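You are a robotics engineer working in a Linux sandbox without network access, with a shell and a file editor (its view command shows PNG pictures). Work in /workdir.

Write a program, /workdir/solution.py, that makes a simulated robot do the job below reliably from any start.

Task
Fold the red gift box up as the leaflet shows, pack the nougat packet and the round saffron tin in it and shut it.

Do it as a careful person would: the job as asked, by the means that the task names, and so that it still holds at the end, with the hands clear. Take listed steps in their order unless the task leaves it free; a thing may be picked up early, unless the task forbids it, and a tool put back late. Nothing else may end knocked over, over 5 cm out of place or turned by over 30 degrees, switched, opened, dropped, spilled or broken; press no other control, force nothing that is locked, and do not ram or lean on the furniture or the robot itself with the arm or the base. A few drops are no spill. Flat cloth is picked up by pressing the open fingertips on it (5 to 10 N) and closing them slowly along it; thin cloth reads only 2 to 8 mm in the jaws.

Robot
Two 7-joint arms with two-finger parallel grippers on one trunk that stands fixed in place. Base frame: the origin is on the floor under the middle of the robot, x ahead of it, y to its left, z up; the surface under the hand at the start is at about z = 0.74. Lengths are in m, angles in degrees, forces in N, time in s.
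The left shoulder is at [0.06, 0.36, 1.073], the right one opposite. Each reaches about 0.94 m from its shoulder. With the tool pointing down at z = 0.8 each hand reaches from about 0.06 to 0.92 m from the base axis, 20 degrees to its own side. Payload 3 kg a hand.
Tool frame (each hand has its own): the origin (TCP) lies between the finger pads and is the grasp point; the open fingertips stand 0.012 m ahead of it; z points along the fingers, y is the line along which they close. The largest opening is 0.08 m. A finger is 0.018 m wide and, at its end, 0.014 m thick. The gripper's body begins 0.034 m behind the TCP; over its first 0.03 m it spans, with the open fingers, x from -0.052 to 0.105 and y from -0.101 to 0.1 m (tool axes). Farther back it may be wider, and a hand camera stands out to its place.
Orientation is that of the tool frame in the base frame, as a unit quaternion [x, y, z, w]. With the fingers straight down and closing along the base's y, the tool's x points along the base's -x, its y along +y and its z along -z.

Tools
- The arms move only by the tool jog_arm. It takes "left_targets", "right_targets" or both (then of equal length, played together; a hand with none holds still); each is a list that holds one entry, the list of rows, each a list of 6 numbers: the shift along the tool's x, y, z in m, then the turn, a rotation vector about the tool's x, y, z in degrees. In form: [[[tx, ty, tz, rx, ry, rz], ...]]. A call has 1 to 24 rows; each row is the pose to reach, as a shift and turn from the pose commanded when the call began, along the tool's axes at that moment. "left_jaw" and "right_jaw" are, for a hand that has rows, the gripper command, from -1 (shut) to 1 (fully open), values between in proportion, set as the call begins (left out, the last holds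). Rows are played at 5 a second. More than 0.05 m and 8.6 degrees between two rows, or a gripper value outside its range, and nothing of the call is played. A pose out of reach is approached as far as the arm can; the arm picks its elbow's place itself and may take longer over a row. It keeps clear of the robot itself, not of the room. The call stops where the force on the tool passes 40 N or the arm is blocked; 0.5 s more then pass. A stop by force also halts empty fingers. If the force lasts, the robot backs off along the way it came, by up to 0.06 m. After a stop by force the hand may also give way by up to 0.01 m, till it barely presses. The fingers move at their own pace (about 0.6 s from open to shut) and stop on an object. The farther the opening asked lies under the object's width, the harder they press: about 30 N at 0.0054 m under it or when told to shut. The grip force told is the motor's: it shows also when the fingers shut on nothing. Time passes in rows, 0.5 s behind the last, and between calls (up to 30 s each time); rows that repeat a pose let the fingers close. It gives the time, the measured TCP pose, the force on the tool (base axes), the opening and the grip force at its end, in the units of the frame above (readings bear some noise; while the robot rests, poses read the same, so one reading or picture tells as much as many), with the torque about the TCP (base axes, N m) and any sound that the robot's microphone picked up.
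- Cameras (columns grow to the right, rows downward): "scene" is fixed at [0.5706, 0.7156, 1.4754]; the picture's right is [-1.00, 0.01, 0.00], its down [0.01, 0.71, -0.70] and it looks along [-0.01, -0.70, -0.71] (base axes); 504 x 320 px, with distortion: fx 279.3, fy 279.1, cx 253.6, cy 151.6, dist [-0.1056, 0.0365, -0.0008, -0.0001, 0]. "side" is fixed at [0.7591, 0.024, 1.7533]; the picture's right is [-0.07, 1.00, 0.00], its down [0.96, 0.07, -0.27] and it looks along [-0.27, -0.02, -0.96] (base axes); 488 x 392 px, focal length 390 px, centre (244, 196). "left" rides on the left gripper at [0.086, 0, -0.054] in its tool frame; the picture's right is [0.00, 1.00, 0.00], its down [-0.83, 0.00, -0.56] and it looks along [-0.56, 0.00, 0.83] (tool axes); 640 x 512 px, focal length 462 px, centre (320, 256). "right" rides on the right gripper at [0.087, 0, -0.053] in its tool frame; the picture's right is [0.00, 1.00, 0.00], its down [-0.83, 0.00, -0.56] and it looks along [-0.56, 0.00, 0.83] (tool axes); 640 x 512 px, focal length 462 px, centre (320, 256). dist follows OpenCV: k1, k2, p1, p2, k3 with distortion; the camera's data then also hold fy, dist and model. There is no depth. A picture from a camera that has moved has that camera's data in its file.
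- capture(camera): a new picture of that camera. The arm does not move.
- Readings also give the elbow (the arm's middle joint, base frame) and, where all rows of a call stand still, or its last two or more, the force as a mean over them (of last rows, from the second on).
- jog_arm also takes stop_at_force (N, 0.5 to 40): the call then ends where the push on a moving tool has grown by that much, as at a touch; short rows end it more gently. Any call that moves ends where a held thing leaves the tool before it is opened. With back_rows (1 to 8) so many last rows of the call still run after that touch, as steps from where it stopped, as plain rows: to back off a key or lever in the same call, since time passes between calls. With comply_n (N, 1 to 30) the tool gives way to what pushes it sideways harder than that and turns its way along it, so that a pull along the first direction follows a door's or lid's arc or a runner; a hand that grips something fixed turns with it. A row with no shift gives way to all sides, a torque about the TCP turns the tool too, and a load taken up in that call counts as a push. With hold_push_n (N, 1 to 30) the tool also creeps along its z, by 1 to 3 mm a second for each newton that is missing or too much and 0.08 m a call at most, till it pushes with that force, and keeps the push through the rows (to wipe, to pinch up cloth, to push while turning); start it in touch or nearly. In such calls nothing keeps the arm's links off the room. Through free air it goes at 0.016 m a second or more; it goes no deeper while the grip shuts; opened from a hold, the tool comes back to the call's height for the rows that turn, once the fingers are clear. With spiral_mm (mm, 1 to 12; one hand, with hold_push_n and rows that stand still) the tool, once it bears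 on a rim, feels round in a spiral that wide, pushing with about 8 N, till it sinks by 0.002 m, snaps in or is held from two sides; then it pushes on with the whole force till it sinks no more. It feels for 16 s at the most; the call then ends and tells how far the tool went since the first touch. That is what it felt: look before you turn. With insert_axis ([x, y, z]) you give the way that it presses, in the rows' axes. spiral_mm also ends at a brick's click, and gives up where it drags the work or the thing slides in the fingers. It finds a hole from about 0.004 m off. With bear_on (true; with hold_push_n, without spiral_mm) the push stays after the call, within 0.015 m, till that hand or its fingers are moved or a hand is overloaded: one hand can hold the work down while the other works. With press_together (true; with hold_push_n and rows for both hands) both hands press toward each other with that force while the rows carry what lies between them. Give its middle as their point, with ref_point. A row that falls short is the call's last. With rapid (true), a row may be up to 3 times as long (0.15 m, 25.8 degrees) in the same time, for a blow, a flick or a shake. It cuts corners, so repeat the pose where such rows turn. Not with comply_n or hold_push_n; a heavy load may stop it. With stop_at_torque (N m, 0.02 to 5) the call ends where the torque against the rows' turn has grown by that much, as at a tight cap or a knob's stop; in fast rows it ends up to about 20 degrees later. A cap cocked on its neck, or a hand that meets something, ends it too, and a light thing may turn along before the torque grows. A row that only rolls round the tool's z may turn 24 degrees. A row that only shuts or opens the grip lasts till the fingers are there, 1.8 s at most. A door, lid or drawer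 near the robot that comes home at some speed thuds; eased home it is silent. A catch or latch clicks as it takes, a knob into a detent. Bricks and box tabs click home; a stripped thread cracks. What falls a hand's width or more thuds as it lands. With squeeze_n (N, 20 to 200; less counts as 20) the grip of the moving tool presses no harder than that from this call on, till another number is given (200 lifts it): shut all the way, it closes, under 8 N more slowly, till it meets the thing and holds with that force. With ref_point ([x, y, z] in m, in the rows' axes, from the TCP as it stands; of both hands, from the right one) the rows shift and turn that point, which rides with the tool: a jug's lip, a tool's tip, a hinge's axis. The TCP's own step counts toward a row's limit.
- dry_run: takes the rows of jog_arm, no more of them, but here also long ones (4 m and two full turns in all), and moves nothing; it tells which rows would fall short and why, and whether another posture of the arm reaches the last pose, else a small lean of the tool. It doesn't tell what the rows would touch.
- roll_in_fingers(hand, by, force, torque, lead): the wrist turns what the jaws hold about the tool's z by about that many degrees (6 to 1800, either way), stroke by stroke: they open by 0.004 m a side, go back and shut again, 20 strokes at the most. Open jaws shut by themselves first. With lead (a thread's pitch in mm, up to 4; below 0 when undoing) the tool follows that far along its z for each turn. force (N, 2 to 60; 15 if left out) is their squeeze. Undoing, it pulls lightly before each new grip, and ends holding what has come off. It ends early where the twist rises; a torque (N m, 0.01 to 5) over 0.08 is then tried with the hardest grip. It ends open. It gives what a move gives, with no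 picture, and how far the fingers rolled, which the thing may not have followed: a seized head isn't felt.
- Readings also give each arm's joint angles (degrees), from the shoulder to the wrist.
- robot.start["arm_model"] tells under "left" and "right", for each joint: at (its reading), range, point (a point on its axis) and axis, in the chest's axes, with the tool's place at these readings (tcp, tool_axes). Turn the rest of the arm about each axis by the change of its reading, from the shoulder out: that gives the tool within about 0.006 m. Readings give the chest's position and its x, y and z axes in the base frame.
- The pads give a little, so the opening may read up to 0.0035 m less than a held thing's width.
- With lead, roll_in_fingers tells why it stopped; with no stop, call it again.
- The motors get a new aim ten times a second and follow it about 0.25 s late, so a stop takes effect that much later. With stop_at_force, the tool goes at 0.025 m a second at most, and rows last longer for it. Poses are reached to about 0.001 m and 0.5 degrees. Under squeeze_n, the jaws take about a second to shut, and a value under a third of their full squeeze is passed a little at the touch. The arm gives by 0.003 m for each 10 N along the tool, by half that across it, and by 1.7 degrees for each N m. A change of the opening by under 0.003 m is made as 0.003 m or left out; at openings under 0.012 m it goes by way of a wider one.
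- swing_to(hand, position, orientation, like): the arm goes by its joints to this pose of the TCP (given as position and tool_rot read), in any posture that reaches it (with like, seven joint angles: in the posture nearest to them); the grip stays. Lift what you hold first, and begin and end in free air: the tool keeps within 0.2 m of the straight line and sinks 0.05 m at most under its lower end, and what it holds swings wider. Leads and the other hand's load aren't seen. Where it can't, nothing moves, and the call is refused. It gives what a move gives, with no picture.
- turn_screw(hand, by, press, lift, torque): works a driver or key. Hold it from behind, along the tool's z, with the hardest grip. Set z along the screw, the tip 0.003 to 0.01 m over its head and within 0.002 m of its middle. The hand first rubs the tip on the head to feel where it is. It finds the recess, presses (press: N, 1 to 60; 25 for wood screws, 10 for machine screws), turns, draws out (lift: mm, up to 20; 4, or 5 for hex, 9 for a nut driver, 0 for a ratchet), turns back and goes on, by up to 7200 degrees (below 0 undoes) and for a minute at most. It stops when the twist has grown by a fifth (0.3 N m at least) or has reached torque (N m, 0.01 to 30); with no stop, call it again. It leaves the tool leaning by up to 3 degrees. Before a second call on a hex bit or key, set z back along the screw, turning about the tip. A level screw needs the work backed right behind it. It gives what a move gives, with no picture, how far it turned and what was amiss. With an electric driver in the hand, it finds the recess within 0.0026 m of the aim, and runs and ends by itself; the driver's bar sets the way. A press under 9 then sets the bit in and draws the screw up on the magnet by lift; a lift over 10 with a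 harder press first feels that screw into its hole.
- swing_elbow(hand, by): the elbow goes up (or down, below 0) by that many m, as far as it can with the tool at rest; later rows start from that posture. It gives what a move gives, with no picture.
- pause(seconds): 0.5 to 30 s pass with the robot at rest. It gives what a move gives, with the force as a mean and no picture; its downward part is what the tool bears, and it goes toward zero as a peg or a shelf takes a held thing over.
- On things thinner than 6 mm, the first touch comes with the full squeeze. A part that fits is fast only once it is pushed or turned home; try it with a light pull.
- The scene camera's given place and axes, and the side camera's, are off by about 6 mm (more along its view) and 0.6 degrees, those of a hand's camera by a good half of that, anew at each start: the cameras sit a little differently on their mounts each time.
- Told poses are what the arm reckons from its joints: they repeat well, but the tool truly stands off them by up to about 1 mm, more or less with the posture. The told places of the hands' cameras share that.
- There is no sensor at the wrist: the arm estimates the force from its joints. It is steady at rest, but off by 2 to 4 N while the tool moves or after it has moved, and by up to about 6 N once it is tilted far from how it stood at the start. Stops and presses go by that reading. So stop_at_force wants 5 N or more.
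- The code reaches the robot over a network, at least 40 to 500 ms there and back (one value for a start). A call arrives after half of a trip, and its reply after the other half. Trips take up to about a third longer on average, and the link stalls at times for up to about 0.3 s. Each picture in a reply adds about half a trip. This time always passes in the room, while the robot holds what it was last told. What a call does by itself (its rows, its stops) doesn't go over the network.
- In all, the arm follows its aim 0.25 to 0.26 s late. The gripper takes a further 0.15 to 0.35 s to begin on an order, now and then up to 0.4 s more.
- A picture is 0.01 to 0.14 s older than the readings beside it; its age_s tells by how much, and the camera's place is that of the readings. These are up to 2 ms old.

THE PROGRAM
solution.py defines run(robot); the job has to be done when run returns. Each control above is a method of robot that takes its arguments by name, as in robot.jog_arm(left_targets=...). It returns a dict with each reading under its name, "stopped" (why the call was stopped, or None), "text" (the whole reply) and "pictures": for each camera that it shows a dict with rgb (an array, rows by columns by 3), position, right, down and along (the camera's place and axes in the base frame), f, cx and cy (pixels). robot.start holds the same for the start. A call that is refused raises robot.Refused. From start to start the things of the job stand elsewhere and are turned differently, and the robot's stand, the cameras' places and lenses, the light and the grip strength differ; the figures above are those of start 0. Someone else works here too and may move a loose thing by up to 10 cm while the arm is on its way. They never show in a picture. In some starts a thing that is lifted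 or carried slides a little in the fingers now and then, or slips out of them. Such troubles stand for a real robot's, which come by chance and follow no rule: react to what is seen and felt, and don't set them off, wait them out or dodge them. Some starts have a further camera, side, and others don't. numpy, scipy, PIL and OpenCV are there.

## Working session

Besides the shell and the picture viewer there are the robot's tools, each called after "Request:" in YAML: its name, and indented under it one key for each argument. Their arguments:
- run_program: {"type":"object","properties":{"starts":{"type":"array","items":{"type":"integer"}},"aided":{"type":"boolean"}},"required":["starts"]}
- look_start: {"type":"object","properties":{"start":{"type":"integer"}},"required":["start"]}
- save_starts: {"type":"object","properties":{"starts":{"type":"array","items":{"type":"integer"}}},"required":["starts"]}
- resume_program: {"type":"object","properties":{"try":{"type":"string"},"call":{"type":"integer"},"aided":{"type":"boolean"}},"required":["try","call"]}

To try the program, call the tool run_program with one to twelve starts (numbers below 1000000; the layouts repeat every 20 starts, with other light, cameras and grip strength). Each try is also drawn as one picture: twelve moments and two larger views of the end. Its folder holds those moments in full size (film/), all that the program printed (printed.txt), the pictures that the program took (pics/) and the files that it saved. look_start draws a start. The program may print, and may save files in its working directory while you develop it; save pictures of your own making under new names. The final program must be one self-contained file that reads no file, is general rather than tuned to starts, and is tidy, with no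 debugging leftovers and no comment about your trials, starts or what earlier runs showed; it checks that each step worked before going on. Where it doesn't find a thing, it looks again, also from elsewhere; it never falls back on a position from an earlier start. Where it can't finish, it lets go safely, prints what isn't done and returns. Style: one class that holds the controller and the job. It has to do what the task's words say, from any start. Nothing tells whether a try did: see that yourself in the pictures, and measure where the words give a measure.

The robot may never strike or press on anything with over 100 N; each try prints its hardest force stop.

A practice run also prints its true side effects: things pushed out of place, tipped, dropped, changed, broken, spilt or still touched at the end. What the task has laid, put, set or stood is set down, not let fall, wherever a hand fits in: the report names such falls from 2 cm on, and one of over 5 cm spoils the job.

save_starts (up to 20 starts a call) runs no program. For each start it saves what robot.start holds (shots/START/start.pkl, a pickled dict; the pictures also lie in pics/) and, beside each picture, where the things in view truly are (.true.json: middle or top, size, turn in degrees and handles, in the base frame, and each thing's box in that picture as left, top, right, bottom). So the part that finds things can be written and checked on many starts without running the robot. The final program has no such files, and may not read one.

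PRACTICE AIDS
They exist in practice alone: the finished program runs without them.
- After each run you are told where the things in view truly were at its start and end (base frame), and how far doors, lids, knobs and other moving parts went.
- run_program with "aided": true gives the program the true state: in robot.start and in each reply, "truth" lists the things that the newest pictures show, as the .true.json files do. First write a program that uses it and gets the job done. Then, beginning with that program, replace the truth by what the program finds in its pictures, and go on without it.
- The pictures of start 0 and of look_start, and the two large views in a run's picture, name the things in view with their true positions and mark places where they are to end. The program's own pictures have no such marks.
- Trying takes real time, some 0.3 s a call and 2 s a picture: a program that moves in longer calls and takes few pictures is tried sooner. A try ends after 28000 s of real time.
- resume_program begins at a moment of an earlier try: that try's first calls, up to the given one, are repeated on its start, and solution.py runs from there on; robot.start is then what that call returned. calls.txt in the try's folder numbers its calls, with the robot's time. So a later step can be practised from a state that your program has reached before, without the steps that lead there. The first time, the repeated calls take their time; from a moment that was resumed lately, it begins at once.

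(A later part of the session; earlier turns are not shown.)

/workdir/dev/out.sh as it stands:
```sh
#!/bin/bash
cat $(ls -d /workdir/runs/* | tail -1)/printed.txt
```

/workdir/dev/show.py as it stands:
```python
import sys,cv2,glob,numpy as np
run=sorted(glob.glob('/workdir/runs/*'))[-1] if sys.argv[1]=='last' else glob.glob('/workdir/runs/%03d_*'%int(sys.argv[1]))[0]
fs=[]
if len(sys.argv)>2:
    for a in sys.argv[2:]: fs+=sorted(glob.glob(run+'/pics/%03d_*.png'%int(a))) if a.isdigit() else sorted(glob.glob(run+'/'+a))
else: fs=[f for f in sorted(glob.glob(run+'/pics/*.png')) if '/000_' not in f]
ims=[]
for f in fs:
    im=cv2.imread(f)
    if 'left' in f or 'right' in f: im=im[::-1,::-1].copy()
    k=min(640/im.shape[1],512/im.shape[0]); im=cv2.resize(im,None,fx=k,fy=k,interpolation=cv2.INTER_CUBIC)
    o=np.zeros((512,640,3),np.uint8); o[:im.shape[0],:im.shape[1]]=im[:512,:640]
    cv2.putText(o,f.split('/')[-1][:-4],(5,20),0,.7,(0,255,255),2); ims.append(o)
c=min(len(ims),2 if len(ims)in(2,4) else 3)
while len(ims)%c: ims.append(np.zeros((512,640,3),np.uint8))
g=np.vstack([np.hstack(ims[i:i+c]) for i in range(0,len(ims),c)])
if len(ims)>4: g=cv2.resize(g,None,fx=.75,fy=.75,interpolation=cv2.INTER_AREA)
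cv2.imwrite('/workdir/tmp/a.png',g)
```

Request:
resume_program:
  try: "033_start13"
  call: 51
  aided: true

```text
start 13: the program ran to its end; ended at 147 s after 7 calls; force stops 0; side effects: gift box front is still touched; gift box right inner is still touched; picture: runs/038_start13/film.png
truly, at the start (base frame, m): red gift box middle [0.472, 0.203, 0.741], turned -7.0 degrees; nougat packet middle [0.494, -0.176, 0.759], turned 118.0 degrees; red gift box inside top [0.473, 0.207, 0.742], turned -7.0 degrees; round saffron tin middle [0.576, -0.125, 0.758], turned 130.0 degrees; gift board middle [0.532, -0.152, 0.744], turned 122.0 degrees; red gift box back wall middle [0.483, 0.29, 0.741], turned to -0.0 degrees (shut 90.0, open 0.0); red gift box lid middle [0.494, 0.375, 0.741], turned to 0.0 degrees (shut 90.0, open 0.0); red gift box right back ear middle [0.59, 0.274, 0.741], turned to 0.0 degrees (shut 90.0, open 0.0); red gift box left back ear middle [0.376, 0.302, 0.741], turned to 0.0 degrees (shut 90.0, open 0.0); red gift box right lid wing middle [0.595, 0.363, 0.741], turned to 0.0 degrees (shut 90.0, open 0.0); red gift box right outer wall middle [0.588, 0.188, 0.741], turned to -0.0 degrees (shut 90.0, open 0.0); red gift box left lid wing middle [0.395, 0.389, 0.741], turned to 0.0 degrees (shut 90.0, open 0.0); red gift box right front ear middle [0.568, 0.105, 0.741], turned to -0.0 degrees (shut 90.0, open 0.0); red gift box left outer wall middle [0.356, 0.218, 0.741], turned to -0.0 degrees (shut 90.0, open 0.0); red gift box right wall top middle [0.621, 0.184, 0.741], turned to 0.0 degrees (shut 90.0, open 0.0); red gift box tuck flap middle [0.505, 0.457, 0.741], turned to -0.0 degrees (shut 90.0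, open 0.0)
truly, at the end (base frame, m): red gift box middle [0.539, 0.273, 0.742], turned -75.0 degrees; nougat packet middle [0.494, -0.176, 0.759], turned 118.0 degrees; red gift box inside top [0.543, 0.274, 0.743], turned -75.0 degrees; round saffron tin middle [0.576, -0.125, 0.758], turned 130.0 degrees; red gift box right wall top middle [0.579, 0.128, 0.741], turned to 0.1 degrees (shut 90.0, open 0.0); red gift box right inner wall middle [0.588, 0.096, 0.741], turned to 0.3 degrees (shut 90.0, open 0.0); red gift box front wall middle [0.485, 0.258, 0.772], turned to 90.1 degrees (shut 90.0, open 0.0); red gift box right outer wall middle [0.57, 0.16, 0.741], turned to -0.3 degrees (shut 90.0, open 0.0); red gift box left front ear middle [0.456, 0.362, 0.771], turned to -0.4 degrees (shut 90.0, open 0.0); red gift box right front ear middle [0.514, 0.153, 0.771], turned to -0.4 degrees (shut 90.0, open 0.0); red gift box right back ear middle [0.632, 0.186, 0.769], turned to -1.2 degrees (shut 90.0, open 0.0); red gift box left outer wall middle [0.508, 0.385, 0.742], turned to 0.0 degrees (shut 90.0, open 0.0); red gift box back wall middle [0.604, 0.29, 0.771], turned to 69.7 degrees (shut 90.0, open 0.0); red gift box left wall top middle [0.499, 0.418, 0.742], turned to 0.0 degrees (shut 90.0, open 0.0); red gift box left back ear middle [0.575, 0.395, 0.769], turned to -1.4 degrees (shut 90.0, open 0.0); red gift box right lid wing middle [0.653, 0.199, 0.854], turned to 2.3 degrees (shut 90.0, open 0.0)
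truly, parts that move: red gift box back wall turns from 90 (shut) to 0 (open) degrees: -0 at the start, -0 to 71 on the way, 69.7 at the end; red gift box lid turns from 90 (shut) to 0 (open) degrees: 0 at the start, 0 to 6.2 on the way, 6.2 at the end; red gift box right back ear turns from 90 (shut) to 0 (open) degrees: 0 at the start, -1.2 to 0 on the way, -1.2 at the end; red gift box left back ear turns from 90 (shut) to 0 (open) degrees: 0 at the start, -1.4 to 0 on the way, -1.4 at the end; red gift box right lid wing turns from 90 (shut) to 0 (open) degrees: 0 at the start, 0 to 2.3 on the way, 2.3 at the end; red gift box right outer wall turns from 90 (shut) to 0 (open) degrees: -0 at the start, -0.3 to 0.1 on the way, -0.3 at the end; red gift box left lid wing turns from 90 (shut) to 0 (open) degrees: 0 at the start, 0 to 0 on the way, 0 at the end; red gift box right front ear turns from 90 (shut) to 0 (open) degrees: -0 at the start, -0.4 to -0 on the way, -0.4 at the end
state restored
#3 136s grip | l p[-30 -57  52] e[-0.2  0.4  0.2] F[1 1 0] w2.0
      box [2. 0. 1.] yaw+1 tilt0 F=89 B=71 LBe=-1 RBe=-1 Rw=2 
#5 142s shifted | l p[-30 -57  52] e[-0.4  0.  -0.1] F[ 2  1 -2] w2.0 | r p[195   0 124] e[0.1 0.3 0.1] F[ 1  1 -2] w59.4
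      box [ 2. -1.  1.] yaw+0 tilt0 F=90 B=70 LBe=-1 RBe=-1 Rw=2 
!!! LOW right [164.7   0.    2.2] -11.6371171566005 17.776271980334876
```

```bash
cd /workdir; dev/out.sh | head -24; python3 dev/show.py last
```

```text
state restored
#3 136s grip | l p[-30 -57  52] e[-0.2  0.4  0.2] F[1 1 0] w2.0
      box [2. 0. 1.] yaw+1 tilt0 F=89 B=71 LBe=-1 RBe=-1 Rw=2 
#5 142s shifted | l p[-30 -57  52] e[-0.4  0.  -0.1] F[ 2  1 -2] w2.0 | r p[195   0 124] e[0.1 0.3 0.1] F[ 1  1 -2] w59.4
      box [ 2. -1.  1.] yaw+0 tilt0 F=90 B=70 LBe=-1 RBe=-1 Rw=2 
!!! LOW right [164.7   0.    2.2] -11.6371171566005 17.776271980334876Traceback (most recent call last):
  File "/workdir/dev/show.py", line 15, in <module>
    while len(ims)%c: ims.append(np.zeros((512,640,3),np.uint8))
          ~~~~~~~~^~
ZeroDivisionError: integer modulo by zero
```

```bash
cd /workdir; ls; ls dev runs | head -80; cat solution.py; cat dev/lib.py
```

```text
dev
pics
runs
shots
solution.py
start0
tmp
dev:
__pycache__
fake.py
geom.py
kin.py
lib.py
ops.py
out.sh
show.py
vis.py

runs:
002_start6
003_start6
004_start6
005_start6
006_start6
007_start6
008_start6
009_start6
010_start6
011_start13
012_start13
013_start13
014_start13
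015_start13
016_start13
017_start13
018_start13
019_start13
020_start13
021_start13
022_start13
023_start13
024_start13
025_start13
026_start13
027_start13
028_start13
029_start13
030_start13
031_start13
032_start13
033_start13
034_start13
035_start13
036_start13
037_start13
038_start13
import sys; sys.path.insert(0,'/workdir')
from dev.ops import *
def run(robot):
    d=Dev(robot); shift(d); d.snap('side'); b=d.truth['red gift box']; d.org[:2]=b['centre'][:2]
    elbow(d,'left',1.21); frontear(d,-1); elbow(d,'left',1.21); backear(d,-1); unhold(d,1); elbow(d,'left',1.21); hold(d,-1); frontear(d,1); backear(d,1); d.snap('scene'); 
    unhold(d,-1); hold(d,1); elbow(d,'left',1.21); upright(d); d.snap('scene','side')
import numpy as np, time, pickle
from scipy.spatial.transform import Rotation as Rot
np.set_printoptions(precision=1,suppress=True,linewidth=200)
HANDS=('left','right')
def rot(ax,deg): return Rot.from_euler(ax,deg,degrees=True).as_matrix()
DOWN=np.diag([-1.,1,-1])
SHORT={'front wall':'F','back wall':'B','lid':'lid','tuck flap':'tuck','left front ear':'LFe','right front ear':'RFe','left back ear':'LBe','right back ear':'RBe','left outer wall':'Lo','left wall top':'Lt','left inner wall':'Li','right outer wall':'Ro','right wall top':'Rt','right inner wall':'Ri','left lid wing':'Lw','right lid wing':'Rw'}
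class Dev:
    showq=False
    """Poses are (p, R); p in mm in the box frame, z=0 on the table."""
    def __init__(s, robot):
        s.r=robot; s.last=robot.start; s.n=0
        s.cmd={h:s.meas(h) for h in HANDS}
        s.org=np.array([0,0,.74]); s.Rb=np.eye(3); s.log=[]
        s.truth={}; s.see(robot.start)
        import glob,os
        k=lambda f: np.array([float(x) for x in f.split('/')[-1][:-4].split('_')])
        fs=sorted([f for f in glob.glob('/workdir/tmp/st/*.pkl') if (abs(k(f)-k(s.key()))<(3,.002,.002)).all()],key=os.path.getmtime)
        if fs and s.last['t']>0: s.cmd,s.org,s.Rb=pickle.load(open(fs[-1],'rb')); print('state restored')
        else: s.frame(); print('frame from truth')
    def key(s): return '/workdir/tmp/st/%.1f_%.4f_%.4f.pkl'%(s.last['t'],sum(s.last['left_position']),sum(s.last['right_position']))
    def save(s): pickle.dump((s.cmd,s.org,s.Rb),open(s.key(),'wb'))
    def see(s,r):
        if 'truth' in r:
            s.now={t['name']:t for t in r['truth']}; s.truth.update(s.now)
    def frame(s):
        b=s.truth['red gift box']
        yaw=b['yaw']
        s.org=np.array([*b['centre'][:2],.74]); s.Rb=rot('z',yaw)
    def meas(s,h):
        return np.array(s.last[h+'_position']),Rot.from_quat(s.last[h+'_tool_rot']).as_matrix()
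    def world(s,pose): return s.org+s.Rb@np.array(pose[0],float)/1000, s.Rb@pose[1]
    def local(s,pose): return s.Rb.T@(pose[0]-s.org)*1000, s.Rb.T@pose[1]
    def here(s,h): return s.local(s.cmd[h])
    def move(s,left=None,right=None,step=40,turn=8,tag='',world=False,quiet=False,**kw):
        ways={h:[w if world else s.world(w) for w in v] for h,v in(('left',left),('right',right)) if v is not None}
        n=max(len(v) for v in ways.values())
        for v in ways.values(): v+= [v[-1]]*(n-len(v))
        path={h:[] for h in ways}; prev={h:s.cmd[h] for h in ways}
        for i in range(n):
            rv={h:Rot.from_matrix(prev[h][1].T@ways[h][i][1]).as_rotvec(degrees=True) for h in ways}
            k=int(np.ceil(max(max(np.linalg.norm(ways[h][i][0]-prev[h][0])*1000/step,np.linalg.norm(rv[h])/turn,1e-6) for h in ways)-1e-9))
            for h in ways:
                for j in range(1,k+1):
                    path[h].append((prev[h][0]+(ways[h][i][0]-prev[h][0])*j/k,prev[h][1]@Rot.from_rotvec(rv[h]*j/k,degrees=True).as_matrix()))
                prev[h]=ways[h][i]
        N=len(path[h])
        for a in range(0,N,24):
            args=dict(kw)
            for h in ways:
                p0,R0=s.cmd[h]
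                args[h+'_targets']=[[[float(x) for x in(*(R0.T@(p-p0)),*Rot.from_matrix(R0.T@R).as_rotvec(degrees=True))] for p,R in path[h][a:a+24]]]
            s.last=s.r.jog_arm(**args); s.n+=1; s.see(s.last)
            for h in ways: s.cmd[h]=path[h][a:a+24][-1]
            if s.last['stopped']:
                s.report(tag,ways); print('   STOP',s.last['stopped'])
                if 'stop_at_force' not in kw: raise SystemExit
                for h in ways: s.cmd[h]=s.meas(h)
                return False
            s.extra(); s.save()
            if 'out of reach' in s.last['text']:
                s.report(tag,ways); s.joints(); raise SystemExit
        if not quiet: s.report(tag,ways)
        return True
    def extra(s):
        known=('t:','left_','right_','chest','left joints','right joints','stops so far')
        for l in s.last['text'].split('\n'):
            if not l.startswith(known): print('   >>',l[:300])
    def report(s,tag,hs):
        o='#%d %.0fs %s'%(s.n,s.last['t'],tag)
        for h in hs:
            p,R=s.local(s.meas(h)); c,Rc=s.local(s.cmd[h])
            o+=' | %s p%s e%s F%s w%.1f'%(h[0],p.round(0).astype(int),p-c,(s.Rb.T@s.last[h+'_force']).round(0).astype(int),s.last[h+'_grip_width']*1000)+(' q'+' '.join('%.0f'%q for q in s.last[h+'_joint angles']) if s.showq else '')
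        print(o); s.state()
    def state(s,short=None):
        b=s.now.get('red gift box'); o='      '
        if b: o+='box %s yaw%+.0f tilt%.0f '%((s.Rb.T@(b['centre']-s.org)*1000).round(0),(b['yaw']-np.degrees(np.arctan2(s.Rb[1,0],s.Rb[0,0]))+180)%360-180,b['tilt'])
        for k,v in SHORT.items():
            t=s.now.get('red gift box '+k)
            if t and abs(t['now'])>.5: o+='%s=%.0f '%(v,t['now'])
        if o!=getattr(s,'said',0): print(o)
        s.said=o
    def snap(s,*cams):
        for c in cams:
            r=s.r.capture(camera=c); s.n+=1; s.see(r); print('   pic',s.n,c)
    def wait(s,t):
        s.last=s.r.pause(seconds=t); s.n+=1; s.see(s.last); s.report('pause',())
    def joints(s):
        for h in HANDS: print('   ',h,s.last[h+'_joint angles'])
def tool(cam,tilt=0,roll=0):
    """Fingers down, camera side toward azimuth cam; tilt>0 leans the hand's body toward the camera side, roll>0 toward the tool's +y."""
    return rot('z',cam+180)@DOWN@rot('y',-tilt)@rot('x',roll)
def at(tip,R,off=(0,0,12)):
    """Pose that puts the tool point off (mm) at tip."""
    return np.array(tip,float)-R@np.array(off,float),R
def hull(w=80):
    """Corner points of fingers, body and camera, tool frame, mm."""
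    P=[(x,s*y,z) for s in(-1,1) for x in(-9,9) for y,z in((w/2,12),(w/2+14,12),(w/2+26,-34))]
    P+=[(x,y,z) for x,z in((-20,-34),(20,-34),(-32,-55),(32,-55),(-32,-100),(32,-100)) for y in(-101,101)]
    P+=[(x,y,z) for x,z in((68,-66),(104,-42),(116,-61)) for y in(-22,22)]
    return np.array(P,float)
_move=Dev.move
def checked(s,left=None,right=None,**kw):
    if not kw.get('world'):
        for h,v in(('left',left),('right',right)):
            w=kw.get(h+'_jaw'); w=s.last[h+'_grip_width']*1000 if w is None else (w+1)*40
            for p,R in v or []:
                z=(hull(w)@R.T+p)[:,2]
                if z[:12].min()<-10 or z[12:].min()<3: print('!!! LOW',h,p,z[:12].min(),z[12:].min()); raise SystemExit
    return _move(s,left=left,right=right,**kw)
Dev.move=checked
STATION=(np.array([.46,.24,.74]),-35); SECOND=(np.array([.54,.275,.74]),-75)
def station(d):
    d.org=STATION[0].copy(); d.Rb=rot('z',STATION[1])
def bring(d):
    yaw=d.truth['red gift box']['yaw']
    RL=tool(180); RR=tool(0)
    L=lambda o,z: at((-83.5-o,238+o,z),RL); R=lambda o,z: at((144+o,-72-o,z),RR)
    d.move(left=[L(8,150),L(8,10)],right=[R(8,150),R(8,10)],left_jaw=-1,right_jaw=-1,quiet=True)
    Z=.7; d.move(left=[L(8,Z)],right=[R(8,Z)],step=1.5,tag='down')
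    d.move(left=[L(0,Z)],right=[R(0,Z)],step=3,quiet=True)
    o0=d.org.copy(); P=[];Q=[]
    for t in np.linspace(0,1,13)[1:]:
        d.org=o0+(STATION[0]-o0)*t; d.Rb=rot('z',yaw+(STATION[1]-yaw)*t)
        P.append(d.world(L(0,Z))); Q.append(d.world(R(0,Z)))
    d.move(left=P,right=Q,world=True,step=4,turn=5,tag='drag')
    d.move(left=[L(3,4),L(4,100)],right=[R(3,4),R(4,100)],quiet=True)
    d.snap('side'); d.state(); d.joints()
def cs(a): a=np.radians(a); return np.cos(a),np.sin(a)
def touch(point,R,into,w=0):
    """Pose that puts the fingertips' foremost edge, seen along into, at point."""
    v=R.T@np.array(into,float); off=np.array([10.5*np.clip(v[0]*6,-1,1),(14+w/2)*np.clip(v[1]*6,-1,1),12])
    return at(point,R,off)
HAND={1:'right',-1:'left'}
def side(s,az,tilt=0,roll=0):
    """Orientation given for the right side (s=1), mirrored for the left."""
    return tool(az if s>0 else 180-az,tilt,roll*s)
def swing(d,h,pose,like):
    p,R=d.world(pose)
    d.last=d.r.swing_to(hand=h,position=[float(x) for x in p],orientation=[float(x) for x in Rot.from_matrix(R).as_quat()],like=list(like)); d.n+=1; d.see(d.last)
    d.cmd[h]=(p,R); d.extra(); d.save(); d.report('swing',[h])
def elbow(d,h,z):
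    by=z-d.last[h+'_elbow'][2]
    if abs(by)>.015: d.last=d.r.swing_elbow(hand=h,by=float(by)); d.n+=1; d.see(d.last); d.extra(); d.save(); d.report('elbow %.3f'%d.last[h+'_elbow'][2],[h])
def force(d,h): return d.Rb.T@d.last[h+'_force']
```

```bash
cd /workdir; cat dev/ops.py; cat dev/geom.py; cat dev/fake.py; cat tmp/dry.py
```

```text
from dev.lib import *
LL=[93,-63,-85,136,-65,76,90]; LR=[28,25,20,110,-15,46,-85]
def ready(d):
    swing(d,'left',at((0,60,200),tool(90,20)),LL); swing(d,'right',at((27,-140,200),tool(0)),LR)
def press(d,h,P,want):
    f0=force(d,h)[2]; z=-4
    d.move(**{h:[P(z)]},step=1.5,quiet=True)
    for _ in range(3):
        f=force(d,h)[2]-f0; sunk=d.local(d.meas(h))[0][2]-d.here(h)[0][2]
        if f>want-2: break
        z-=min(8,(want-f)*max(sunk,1)/max(f,2)); d.move(**{h:[P(z)]},step=1.5,quiet=True)
    d.report('hold M%s'%(d.Rb.T@d.last[h+'_moment']*1000).round(-1),[h])
def hold(d,s,lean=14):
    h=HAND[s]; R=side(s,0,lean); P=lambda z: touch((s*172,0,z),R,(0,0,-1),0)
    d.move(**{h:[at((s*190,-10,110),R),P(8)],h+'_jaw':.9},quiet=True)
    press(d,h,P,22)
def unhold(d,s):
    h=HAND[s]; p,R=d.here(h); d.move(**{h:[(p+(0,0,20),R),(p+(s*30,0,115),R)]},quiet=True)
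def edge(d,h,E,r,stop=90):
    """E(u,z): pose with the finger's outer face u from the hinge; r: flap length."""
    d.move(**{h:[E(r+10,5)]},quiet=True)
    d.move(**{h:[E(r+10,-1.5)]},step=1.5,quiet=True); z0=d.local(d.meas(h))[0][2]-E(r,0)[0][2]+.2
    d.move(**{h:[E(r+10,z0),E(r+4,z0)]},step=2,quiet=True); out=E(r+1,0)[0]-E(r,0)[0]; f0=force(d,h)@out; o=''
    for u in np.arange(r+3,r-8,-1):
        d.move(**{h:[E(u,z0)]},quiet=True); f=force(d,h)@out-f0; o+=' %d:%.1f'%(u,f)
        if f>3: break
    print('edge z0 %.1f f0 %.1f'%(z0,f0),o); r=u+f/3; u=r-2.5
    A=lambda a: E(u*cs(a)[0],z0+u*cs(a)[1])
    d.move(**{h:[E(u+.5,z0)]+[A(a) for a in(0,2,5,9,14,20,27,35,43,51)]},tag='first')
    d.move(**{h:[E(r+4,z0+u*cs(51)[1]-8),E(r+8,25),E(r+8,3)]},step=10,tag='off'); d.wait(2)
    B=lambda a,o: E((r-o)*cs(a)[0]+2,1+r*cs(a)[1]-9)
    d.move(**{h:[E(r+3,3)]+[B(a,1.5) for a in(12,15,20,25,30,40,50,60,70,80,90) if a<=stop]},step=12,tag='lifted')
    return z0,r
def backwall(d):
    x=-15; R=tool(180)
    E=lambda u,z: at((x,228+u,z),R,(0,-14,12))
    d.move(left=[at((0,50,60),tool(90,20)),E(61,100)],left_jaw=-1,quiet=True); elbow(d,'left',1.22); hold(d,1)
    edge(d,'left',E,53)
    G=lambda y,z: at((x,y,z),R)
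    d.move(left=[G(275,40),G(298,30),G(298,62)],step=12,quiet=True)
    d.move(left=[G(262,62),G(262,28),G(250,28),G(238,30),G(226,30)],left_jaw=-.15,step=10,quiet=True)
    d.move(left=[G(226,30)]*4,left_jaw=-1,squeeze_n=20,tag='grip')
    def H(B,f):
        h=np.array([x,56+62*cs(B)[0]+110*cs(B+f)[0],1+62*cs(B)[1]+110*cs(B+f)[1]])
        return at(h,rot('x',np.clip(B-30,90,110)-90)@R,(0,0,12+22))
    d.move(left=[H(0,f) for f in(5,15,25)]+[H(B,25 if B<120 else 20) for B in range(10,141,10)]+[H(146,20)],step=25,tag='over')
    d.move(left=[H(B,20) for B in(140,130,120,110,100)]+[H(90,15),H(83,8)],step=25,quiet=True)
    p,Rr=d.here('left')
    d.move(left=[(p,Rr)]*3+[(p+(0,0,50),Rr)],left_jaw=0,tag='let go')
def holdbase(d):
    R=tool(90,20); P=lambda z: touch((0,38,z),R,(0,0,-1),0)
    d.move(left=[at((0,45,110),R),P(8)],left_jaw=.5,quiet=True)
    d.move(left=[P(-3.5)],step=1.5,tag='hold')
def frontwall(d):
    x=27
    E=lambda u,z: at((x,-56-u,z),tool(0),(0,-14,12))
    d.move(right=[E(68,150)],right_jaw=-1,quiet=True)
    z0,u=edge(d,'right',E,60,80)
    def A(a,r,t=1,z=0): return touch((x,-57-r*cs(a)[0],1+r*cs(a)[1]+z),tool(-90*t,np.interp(a,(70,130),(0,15))),(0,1,0))
    d.move(right=[A(72,46,0)]+[A(72,46,i/9) for i in range(1,10)],tag='turned')
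    d.move(right=[A(a,46) for a in(80,90,100,110,120,130,140,146)],tag='over')
    d.move(right=[A(a,r) for a,r in((130,46),(110,46),(90,46),(70,50),(60,70))]+[A(60,70,1,50)],tag='off')
def frontear(d,s):
    h=HAND[s]; R=tool(-90)
    def P(e,gap=0,z=22):
        L=np.interp(e,(0,30,60,75,90,105,135,165),(54,47,39,35,41,47,39,31)); c,n=cs(e); o=1+gap+14*abs(n)+10.5*abs(c)
        return at((s*(83.5+L*c+o*n),-62+L*n-o*c,z),R)
    d.move(**{h:[P(0,32,100),P(0,32)],h+'_jaw':-1},quiet=True)
    d.move(**{h:[P(0,10)]+[P(e) for e in range(15,166,15)]},step=10,tag='swept')
    d.move(**{h:[P(e) for e in(150,135,120,110,100,95,90,85,80,75,70)]+[P(70,5,100)]},step=15,tag='off')
def backear(d,s):
    h=HAND[s]; w=50; z=28
    def P(e,L,gap=0,z=z):
        t=min(max(e,0),90); R=side(s,-t,np.interp(e,(0,20,70),(28,26,12)))
        c,n=cs(e); p=np.array([s*(83.5+L*c+(1+gap)*n),59.5-L*n+(1+gap)*c,z])
        return at(p,R,(-9*np.clip((e-90)/20,0,1),-s*w/2,12))
    d.move(**{h:[at((s*150,-60,100),tool(-90)),at((s*190,-50,95),side(s,0,15)),P(0,95,8,70),P(0,85,8),P(0,42,8)],h+'_jaw':w/40-1},tag='behind ear')
    for es in((0,15,30,45,60,75,90),(105,120,135,150),(160,)):
        d.move(**{h:[P(e,42 if e<100 else 38) for e in es]},step=10,tag='e%d'%es[-1])
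    d.move(**{h:[P(e,40) for e in(140,120,110,100,95,90,85,80,75,70)]+[P(70,45,5,100)]},step=12,tag='off')

def shift(d,to=None):
    """Left hand takes the front wall and slides the box to the second station."""
    to=to or SECOND; R=tool(180); G=lambda y,z: at((-30,y,z),R)
    d.move(left=[G(-64,90),G(-62,40)],left_jaw=0,quiet=True)
    d.move(left=[G(-62,40),G(-57,40)],step=3,quiet=True)
    d.move(left=[G(-57,40)]*4,left_jaw=-1,squeeze_n=20,tag='grip')
    unhold(d,1)
    o0=d.org.copy(); yaw=np.degrees(np.arctan2(d.Rb[1,0],d.Rb[0,0])); P=[]; Q=[]; pr=d.here('right')
    for t in np.linspace(0,1,9)[1:]:
        d.org=o0+(to[0]-o0)*t; d.Rb=rot('z',yaw+(to[1]-yaw)*t); P.append(d.world(G(-57,40.5))); Q.append(d.world(pr))
    d.move(left=P,right=Q,world=True,step=10,turn=4,tag='shifted')
    hold(d,1)
    d.move(left=[G(-57,40)]*3+[G(-60,100)],left_jaw=0,tag='let go')

def upright(d,s=-1):
    h=HAND[s]; R=side(s,0); G=lambda y,z: at((s*30,y,z),R)
    d.move(**{h:[at((s*30,-70,100),R),G(-95,100),G(-95,45)],h+'_jaw':-1},quiet=True)
    d.move(**{h:[G(-74,45),G(-71,45)]},step=7,tag='front pushed')
    d.move(**{h:[G(-74,45),G(-82,45)]},step=1.5,tag='front eased')
    d.move(**{h:[G(-90,100),G(-70,260),G(190,260),G(190,170)]},quiet=True)
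    d.move(**{h:[G(100,190),G(50,195)]},step=12,tag='back pushed')
    d.move(**{h:[G(110,195)]},step=4,tag='back eased')
    d.move(**{h:[G(130,260)]},quiet=True)
def chain(phi,tau,rho):
    D=lambda a: np.array(cs(a))
    return (86,1)+61.5*D(phi)+5*D(phi+tau/2)+rho*D(phi+tau)+D(phi+tau-90)
def sidewall(d,s):
    h=HAND[s]; w=40; R=tool(-90); y=-3
    C=lambda X,z: at((s*X,y,z),R,(0,s*(14+w/2),12))
    E=lambda u,z: C(150+u,z)
    d.move(**{h:[C(220,260),C(220,60)],h+'_jaw':w/40-1},quiet=True); elbow(d,h,1.21 if s<0 else d.last['right_elbow'][2])
    edge(d,h,E,60.5,80)
    for way in(((5,78),(20,70)),((30,66),(40,62)),((50,60),(60,58)),((75,60),),((88,68),),((90,80),(90,90))):
        d.move(**{h:[C(*chain(f,t,49)) for f,t in way]},step=12,tag='curl %d %d'%way[-1])
    for z in(55,45,33,20): d.move(**{h:[C(34,z)]},step=6,tag='z%d'%z)
    d.snap('scene')
    for w in(32,24,16,12,9,6):
        d.move(**{h:[at((s*(88-w/2),y,20),R)]*3,h+'_jaw':w/40-1},tag='w%d'%w)
    d.move(**{h:[at((s*84,y,20),R)]*4,h+'_jaw':-.4},tag='open')
    d.move(**{h:[at((s*84,y,110),R)]},tag='up')
import numpy as np
HALF=[(0,-116),(83,-115),(109,-113),(133,-99),(133,-57),(148,-56),(210,-50),(212.5,-39),(212.5,39),(210,50),(148,56),(133,57),(133,99),(109,113),(83,116),(105,130),(122,148),(130,165),(130,201),(77,220),(72.5,228),(72.5,261),(66,275),(52,281),(0,281)]
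OUT=np.array(HALF+[(-x,y) for x,y in HALF[::-1]],float)
def R2(a): a=np.radians(a); return np.array([[np.cos(a),-np.sin(a)],[np.sin(a),np.cos(a)]])
import numpy as np
from dev.kin import *
def capsules(h,q):
    p,T,J,P,A=fk(h,q); z=T[:,2]; w=P[4]; f=A[4]*np.sign(A[4]@(w-P[3])); b=A[5]*(-1 if h=='left' else 1)
    C=[(P[0],P[2],.07),(P[3]-.05*A[3],P[3]+.05*A[3],.065),(w-.38*f,w-.24*f,.06),(w-.24*f+.03*b,w-.1*f+.08*b,.04),(w-.1*f+.08*b,w+.08*b,.052),(w,p-.207*z,.058),(p-.245*z,p-.12*z,.05),
       (p-.07*z-.07*T[:,1],p-.07*z+.07*T[:,1],.04),(p-.07*z,p-.06*z+.09*T[:,0],.028)]
    return np.array([np.r_[a+(b-a)*t,r] for a,b,r in C for t in np.linspace(0,1,5)])
def gap(ql,qr):
    a,b=capsules('left',ql),capsules('right',qr)
    return (np.linalg.norm(a[:,None,:3]-b[None,:,:3],axis=2)-a[:,None,3]-b[None,:,3]).min()
class Fake:
    """Kinematics only: tells the worst conditioning, joint margin and arm gap of each call."""
    def __init__(s,box=(.47,.28,-65)):
        s.q={h:np.array(M[h]['at']) for h in M}; s.c={h:fk(h,s.q[h])[:2] for h in M}; s.w={h:.08 for h in M}; s.t=0; s.box=box; s.start=s.reply(); s.worst=[]
    def reply(s):
        r=dict(stopped=None,text='',t=s.t,truth=[dict(name='red gift box',centre=np.array([*s.box[:2],.741]),yaw=s.box[2],tilt=0)])
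        for h in M: r.update({h+'_position':s.c[h][0],h+'_tool_rot':Rot.from_matrix(s.c[h][1]).as_quat(),h+'_force':np.zeros(3),h+'_grip_width':s.w[h],h+'_elbow':fk(h,s.q[h])[3][3],h+'_joint angles':s.q[h].round(1).tolist()})
        return r
    def jog_arm(s,**k):
        hs=[h for h in M if h+'_targets' in k]; c0=dict(s.c); sg=1;mg=999;gp=9;zl=9
        for i in range(len(k[hs[0]+'_targets'][0])):
            for h in hs:
                r=np.array(k[h+'_targets'][0][i]); s.c[h]=(c0[h][0]+c0[h][1]@r[:3],c0[h][1]@Rot.from_rotvec(r[3:],degrees=True).as_matrix())
                q=follow(h,s.q[h],[s.c[h]])[-1]
                if np.isnan(q[0]): print('!!! unreachable',h,s.c[h][0]); raise SystemExit
                s.q[h]=q; sg=min(sg,sigma(h,q)); mg=min(mg,margin(h,q)); c=capsules(h,q)[:30]; zl=min(zl,(c[:,2]-c[:,3]).min())
            gp=min(gp,gap(s.q['left'],s.q['right'])); s.t+=.2
        for h in hs:
            if h+'_jaw' in k: s.w[h]=(k[h+'_jaw']+1)*.04
        s.t+=.7; s.worst.append((sg,mg,gp,zl)); return s.reply()
    def swing_to(s,hand,position,orientation,like):
        s.c[hand]=(np.array(position),Rot.from_quat(orientation).as_matrix()); s.q[hand]=follow(hand,np.array(like,float),[s.c[hand]])[-1]; s.t+=4; return s.reply()
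    def swing_elbow(s,hand,by):
        z=lambda q: fk(hand,q)[3][3][2]; q=s.q[hand]; z1=z(q)+by; sg=1 if (z(swivel(hand,q,3))-z(q))*by>0 else -1
        for _ in range(60):
            q2=swivel(hand,q,3*sg)
            if abs(z(q2)-z1)>=abs(z(q)-z1) or margin(hand,q2)<2: break
            q=q2
        s.q[hand]=q; s.t+=2; return s.reply()
    def capture(s,camera): return {}
    def pause(s,seconds): return s.reply()
    def tell(s,tag):
        w=np.array(s.worst).min(0); s.worst=[]
        print('%-14s t%.0f sigma %.3f margin %.0f gap %.0f low %.0f'%(tag,s.t,w[0],w[1],w[2]*1000,(w[3]-.74)*1000),*[np.round(s.q[h]).astype(int) for h in M],*[fk(h,s.q[h])[3][3].round(2).tolist() for h in M],file=__import__('sys').stderr)
import sys,io,contextlib,copy; sys.path.insert(0,'.')
from dev.ops import *; from dev.fake import *
Dev.save=lambda s:None
st=(.54,.275,-75)
with contextlib.redirect_stdout(io.StringIO()):
    f=Fake(st); d=Dev(f); swing(d,'left',at((-30,-60,100),tool(180)),[95,-59,-95,149,-77,61,-15]); swing(d,'right',at((200,0,100),tool(0)),[22,53,22,94,-9,30,-62]); hold(d,1)
    for n,op in(('LFe',lambda d:frontear(d,-1)),('LBe',lambda d:backear(d,-1)),('swap',lambda d:(unhold(d,1),hold(d,-1))),('RFe',lambda d:frontear(d,1)),('RBe',lambda d:backear(d,1)),('swap',lambda d:(unhold(d,-1),hold(d,1))),('up',upright),('Lside',lambda d:sidewall(d,-1))):
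        if n[0]!='R': elbow(d,'left',1.21)
        op(d); d.r.tell(n)
```

```bash
cd /workdir; sed -i 's/z\[:12\].min()<-10/z[:12].min()<-19/' dev/lib.py; cat dev/out.sh; cat dev/show.py
```

```text
#!/bin/bash
cat $(ls -d /workdir/runs/* | tail -1)/printed.txt
import sys,cv2,glob,numpy as np
run=sorted(glob.glob('/workdir/runs/*'))[-1] if sys.argv[1]=='last' else glob.glob('/workdir/runs/%03d_*'%int(sys.argv[1]))[0]
fs=[]
if len(sys.argv)>2:
    for a in sys.argv[2:]: fs+=sorted(glob.glob(run+'/pics/%03d_*.png'%int(a))) if a.isdigit() else sorted(glob.glob(run+'/'+a))
else: fs=[f for f in sorted(glob.glob(run+'/pics/*.png')) if '/000_' not in f]
ims=[]
for f in fs:
    im=cv2.imread(f)
    if 'left' in f or 'right' in f: im=im[::-1,::-1].copy()
    k=min(640/im.shape[1],512/im.shape[0]); im=cv2.resize(im,None,fx=k,fy=k,interpolation=cv2.INTER_CUBIC)
    o=np.zeros((512,640,3),np.uint8); o[:im.shape[0],:im.shape[1]]=im[:512,:640]
    cv2.putText(o,f.split('/')[-1][:-4],(5,20),0,.7,(0,255,255),2); ims.append(o)
c=min(len(ims),2 if len(ims)in(2,4) else 3)
while len(ims)%c: ims.append(np.zeros((512,640,3),np.uint8))
g=np.vstack([np.hstack(ims[i:i+c]) for i in range(0,len(ims),c)])
if len(ims)>4: g=cv2.resize(g,None,fx=.75,fy=.75,interpolation=cv2.INTER_AREA)
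cv2.imwrite('/workdir/tmp/a.png',g)
```

Request:
resume_program:
  try: "033_start13"
  call: 51
  aided: true

```text
start 13: the program ran to its end; ended at 162 s after 13 calls; force stops 1, the hardest at 40 N; side effects: gift box right inner is still touched; gift box front is still touched; picture: runs/039_start13/film.png
truly, at the start (base frame, m): red gift box middle [0.472, 0.203, 0.741], turned -7.0 degrees; nougat packet middle [0.494, -0.176, 0.759], turned 118.0 degrees; red gift box inside top [0.473, 0.207, 0.742], turned -7.0 degrees; round saffron tin middle [0.576, -0.125, 0.758], turned 130.0 degrees; gift board middle [0.532, -0.152, 0.744], turned 122.0 degrees; red gift box back wall middle [0.483, 0.29, 0.741], turned to -0.0 degrees (shut 90.0, open 0.0); red gift box lid middle [0.494, 0.375, 0.741], turned to 0.0 degrees (shut 90.0, open 0.0); red gift box right back ear middle [0.59, 0.274, 0.741], turned to 0.0 degrees (shut 90.0, open 0.0); red gift box left back ear middle [0.376, 0.302, 0.741], turned to 0.0 degrees (shut 90.0, open 0.0); red gift box right lid wing middle [0.595, 0.363, 0.741], turned to 0.0 degrees (shut 90.0, open 0.0); red gift box right outer wall middle [0.588, 0.188, 0.741], turned to -0.0 degrees (shut 90.0, open 0.0); red gift box left lid wing middle [0.395, 0.389, 0.741], turned to 0.0 degrees (shut 90.0, open 0.0); red gift box right front ear middle [0.568, 0.105, 0.741], turned to -0.0 degrees (shut 90.0, open 0.0); red gift box left outer wall middle [0.356, 0.218, 0.741], turned to -0.0 degrees (shut 90.0, open 0.0); red gift box right wall top middle [0.621, 0.184, 0.741], turned to 0.0 degrees (shut 90.0, open 0.0); red gift box tuck flap middle [0.505, 0.457, 0.741], turned to -0.0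 degrees (shut 90.0, open 0.0)
truly, at the end (base frame, m): red gift box middle [0.591, 0.267, 0.741], turned -91.0 degrees; nougat packet middle [0.494, -0.176, 0.759], turned 118.0 degrees; red gift box inside top [0.595, 0.267, 0.742], turned -91.0 degrees; round saffron tin middle [0.576, -0.125, 0.758], turned 130.0 degrees; red gift box right wall top middle [0.589, 0.117, 0.741], turned to -0.0 degrees (shut 90.0, open 0.0); red gift box right inner wall middle [0.589, 0.084, 0.741], turned to 0.0 degrees (shut 90.0, open 0.0); red gift box left front ear middle [0.537, 0.375, 0.771], turned to 16.3 degrees (shut 90.0, open 0.0); red gift box right outer wall middle [0.59, 0.15, 0.741], turned to -0.0 degrees (shut 90.0, open 0.0); red gift box right front ear middle [0.527, 0.16, 0.77], turned to -1.2 degrees (shut 90.0, open 0.0); red gift box right back ear middle [0.658, 0.158, 0.768], turned to -1.2 degrees (shut 90.0, open 0.0); red gift box front wall middle [0.529, 0.268, 0.771], turned to 78.4 degrees (shut 90.0, open 0.0); red gift box left outer wall middle [0.592, 0.384, 0.741], turned to 0.0 degrees (shut 90.0, open 0.0); red gift box left wall top middle [0.593, 0.418, 0.741], turned to 1.2 degrees (shut 90.0, open 0.0); red gift box left inner wall middle [0.593, 0.45, 0.742], turned to 1.3 degrees (shut 90.0, open 0.0); red gift box right lid wing middle [0.688, 0.165, 0.851], turned to 2.3 degrees (shut 90.0, open 0.0); red gift box back wall middle [0.66, 0.267, 0.769], turned to 65.5 degrees (shut 90.0, open 0.0)
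truly, parts that move: red gift box back wall turns from 90 (shut) to 0 (open) degrees: -0 at the start, -0 to 71 on the way, 65.5 at the end; red gift box lid turns from 90 (shut) to 0 (open) degrees: 0 at the start, 0 to 6.2 on the way, 6.2 at the end; red gift box right back ear turns from 90 (shut) to 0 (open) degrees: 0 at the start, -1.2 to 0 on the way, -1.2 at the end; red gift box left back ear turns from 90 (shut) to 0 (open) degrees: 0 at the start, -1.4 to 0 on the way, -1.2 at the end; red gift box right lid wing turns from 90 (shut) to 0 (open) degrees: 0 at the start, 0 to 2.3 on the way, 2.3 at the end; red gift box right outer wall turns from 90 (shut) to 0 (open) degrees: -0 at the start, -0.7 to 0.1 on the way, -0 at the end; red gift box left lid wing turns from 90 (shut) to 0 (open) degrees: 0 at the start, 0 to 0 on the way, 0 at the end; red gift box right front ear turns from 90 (shut) to 0 (open) degrees: -0 at the start, -1.2 to -0 on the way, -1.2 at the end
state restored
#3 136s grip | l p[-30 -57  52] e[-0.2  0.4  0.2] F[1 1 0] w2.0
      box [2. 0. 1.] yaw+1 tilt0 F=89 B=71 LBe=-1 RBe=-1 Rw=2 
#5 142s shifted | l p[-30 -57  53] e[0.2 0.3 0.2] F[ 2  0 -2] w2.0 | r p[195   0 123] e[ 0.4  0.1 -0.5] F[ 1  1 -2] w59.4
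      box [ 3. -1.  1.] yaw+0 tilt0 F=90 B=70 LBe=-1 RBe=-1 Rw=2 
#8 148s hold M[-370.  -70.   70.] | r p[165   1  15] e[-0.   0.6 13.1] F[ 5 -8 24] w75.4
      box [ 3. -2.  2.] yaw+0 tilt0 F=90 B=70 LBe=-1 RBe=-1 Ro=-1 Ri=1 Rw=2 
#9 151s let go | l p[-30 -60 112] e[0.3 0.1 0.3] F[0 1 0] w40.0
      box [ 2. -1.  1.] yaw+0 tilt0 F=72 B=70 lid=6 RBe=-1 Rw=2 
   pic 10 side
#11 153s elbow 1.207 | l p[-32 -59 112] e[-0.1  0.2 -0.2] F[1 1 0] w40.0
      box [0. 0. 1.] yaw+0 tilt0 F=72 B=70 lid=6 RBe=-1 Rw=2 
#13 162s swept | l p[-88 -11  36] e[-26.4  18.7   1.7] F[1 2 0] w0.0
      box [19. 47.  1.] yaw-15 tilt0 F=80 B=66 LFe=16 RFe=-1 LBe=-1 RBe=-1 Li=1 Rw=2 
   STOP stopped in row 22 (right hand): the force on the tool passed its limit at 40 N (the readings are from after the stop); the commanded pose is now the measured one
```

```bash
cd /workdir; tail -16 runs/039_start13/calls.txt | cut -c1-150
```

```text
49 125.6 s jog_arm
50 126.2 s capture
51 128.0 s swing_elbow
52 130.4 s jog_arm
53 132.0 s jog_arm
54 135.8 s jog_arm
55 137.5 s jog_arm
56 141.7 s jog_arm
57 143.5 s jog_arm
58 146.0 s jog_arm
59 148.2 s jog_arm
60 151.3 s jog_arm
61 151.7 s capture
62 153.2 s swing_elbow
63 157.0 s jog_arm
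64 162.1 s jog_arm
```

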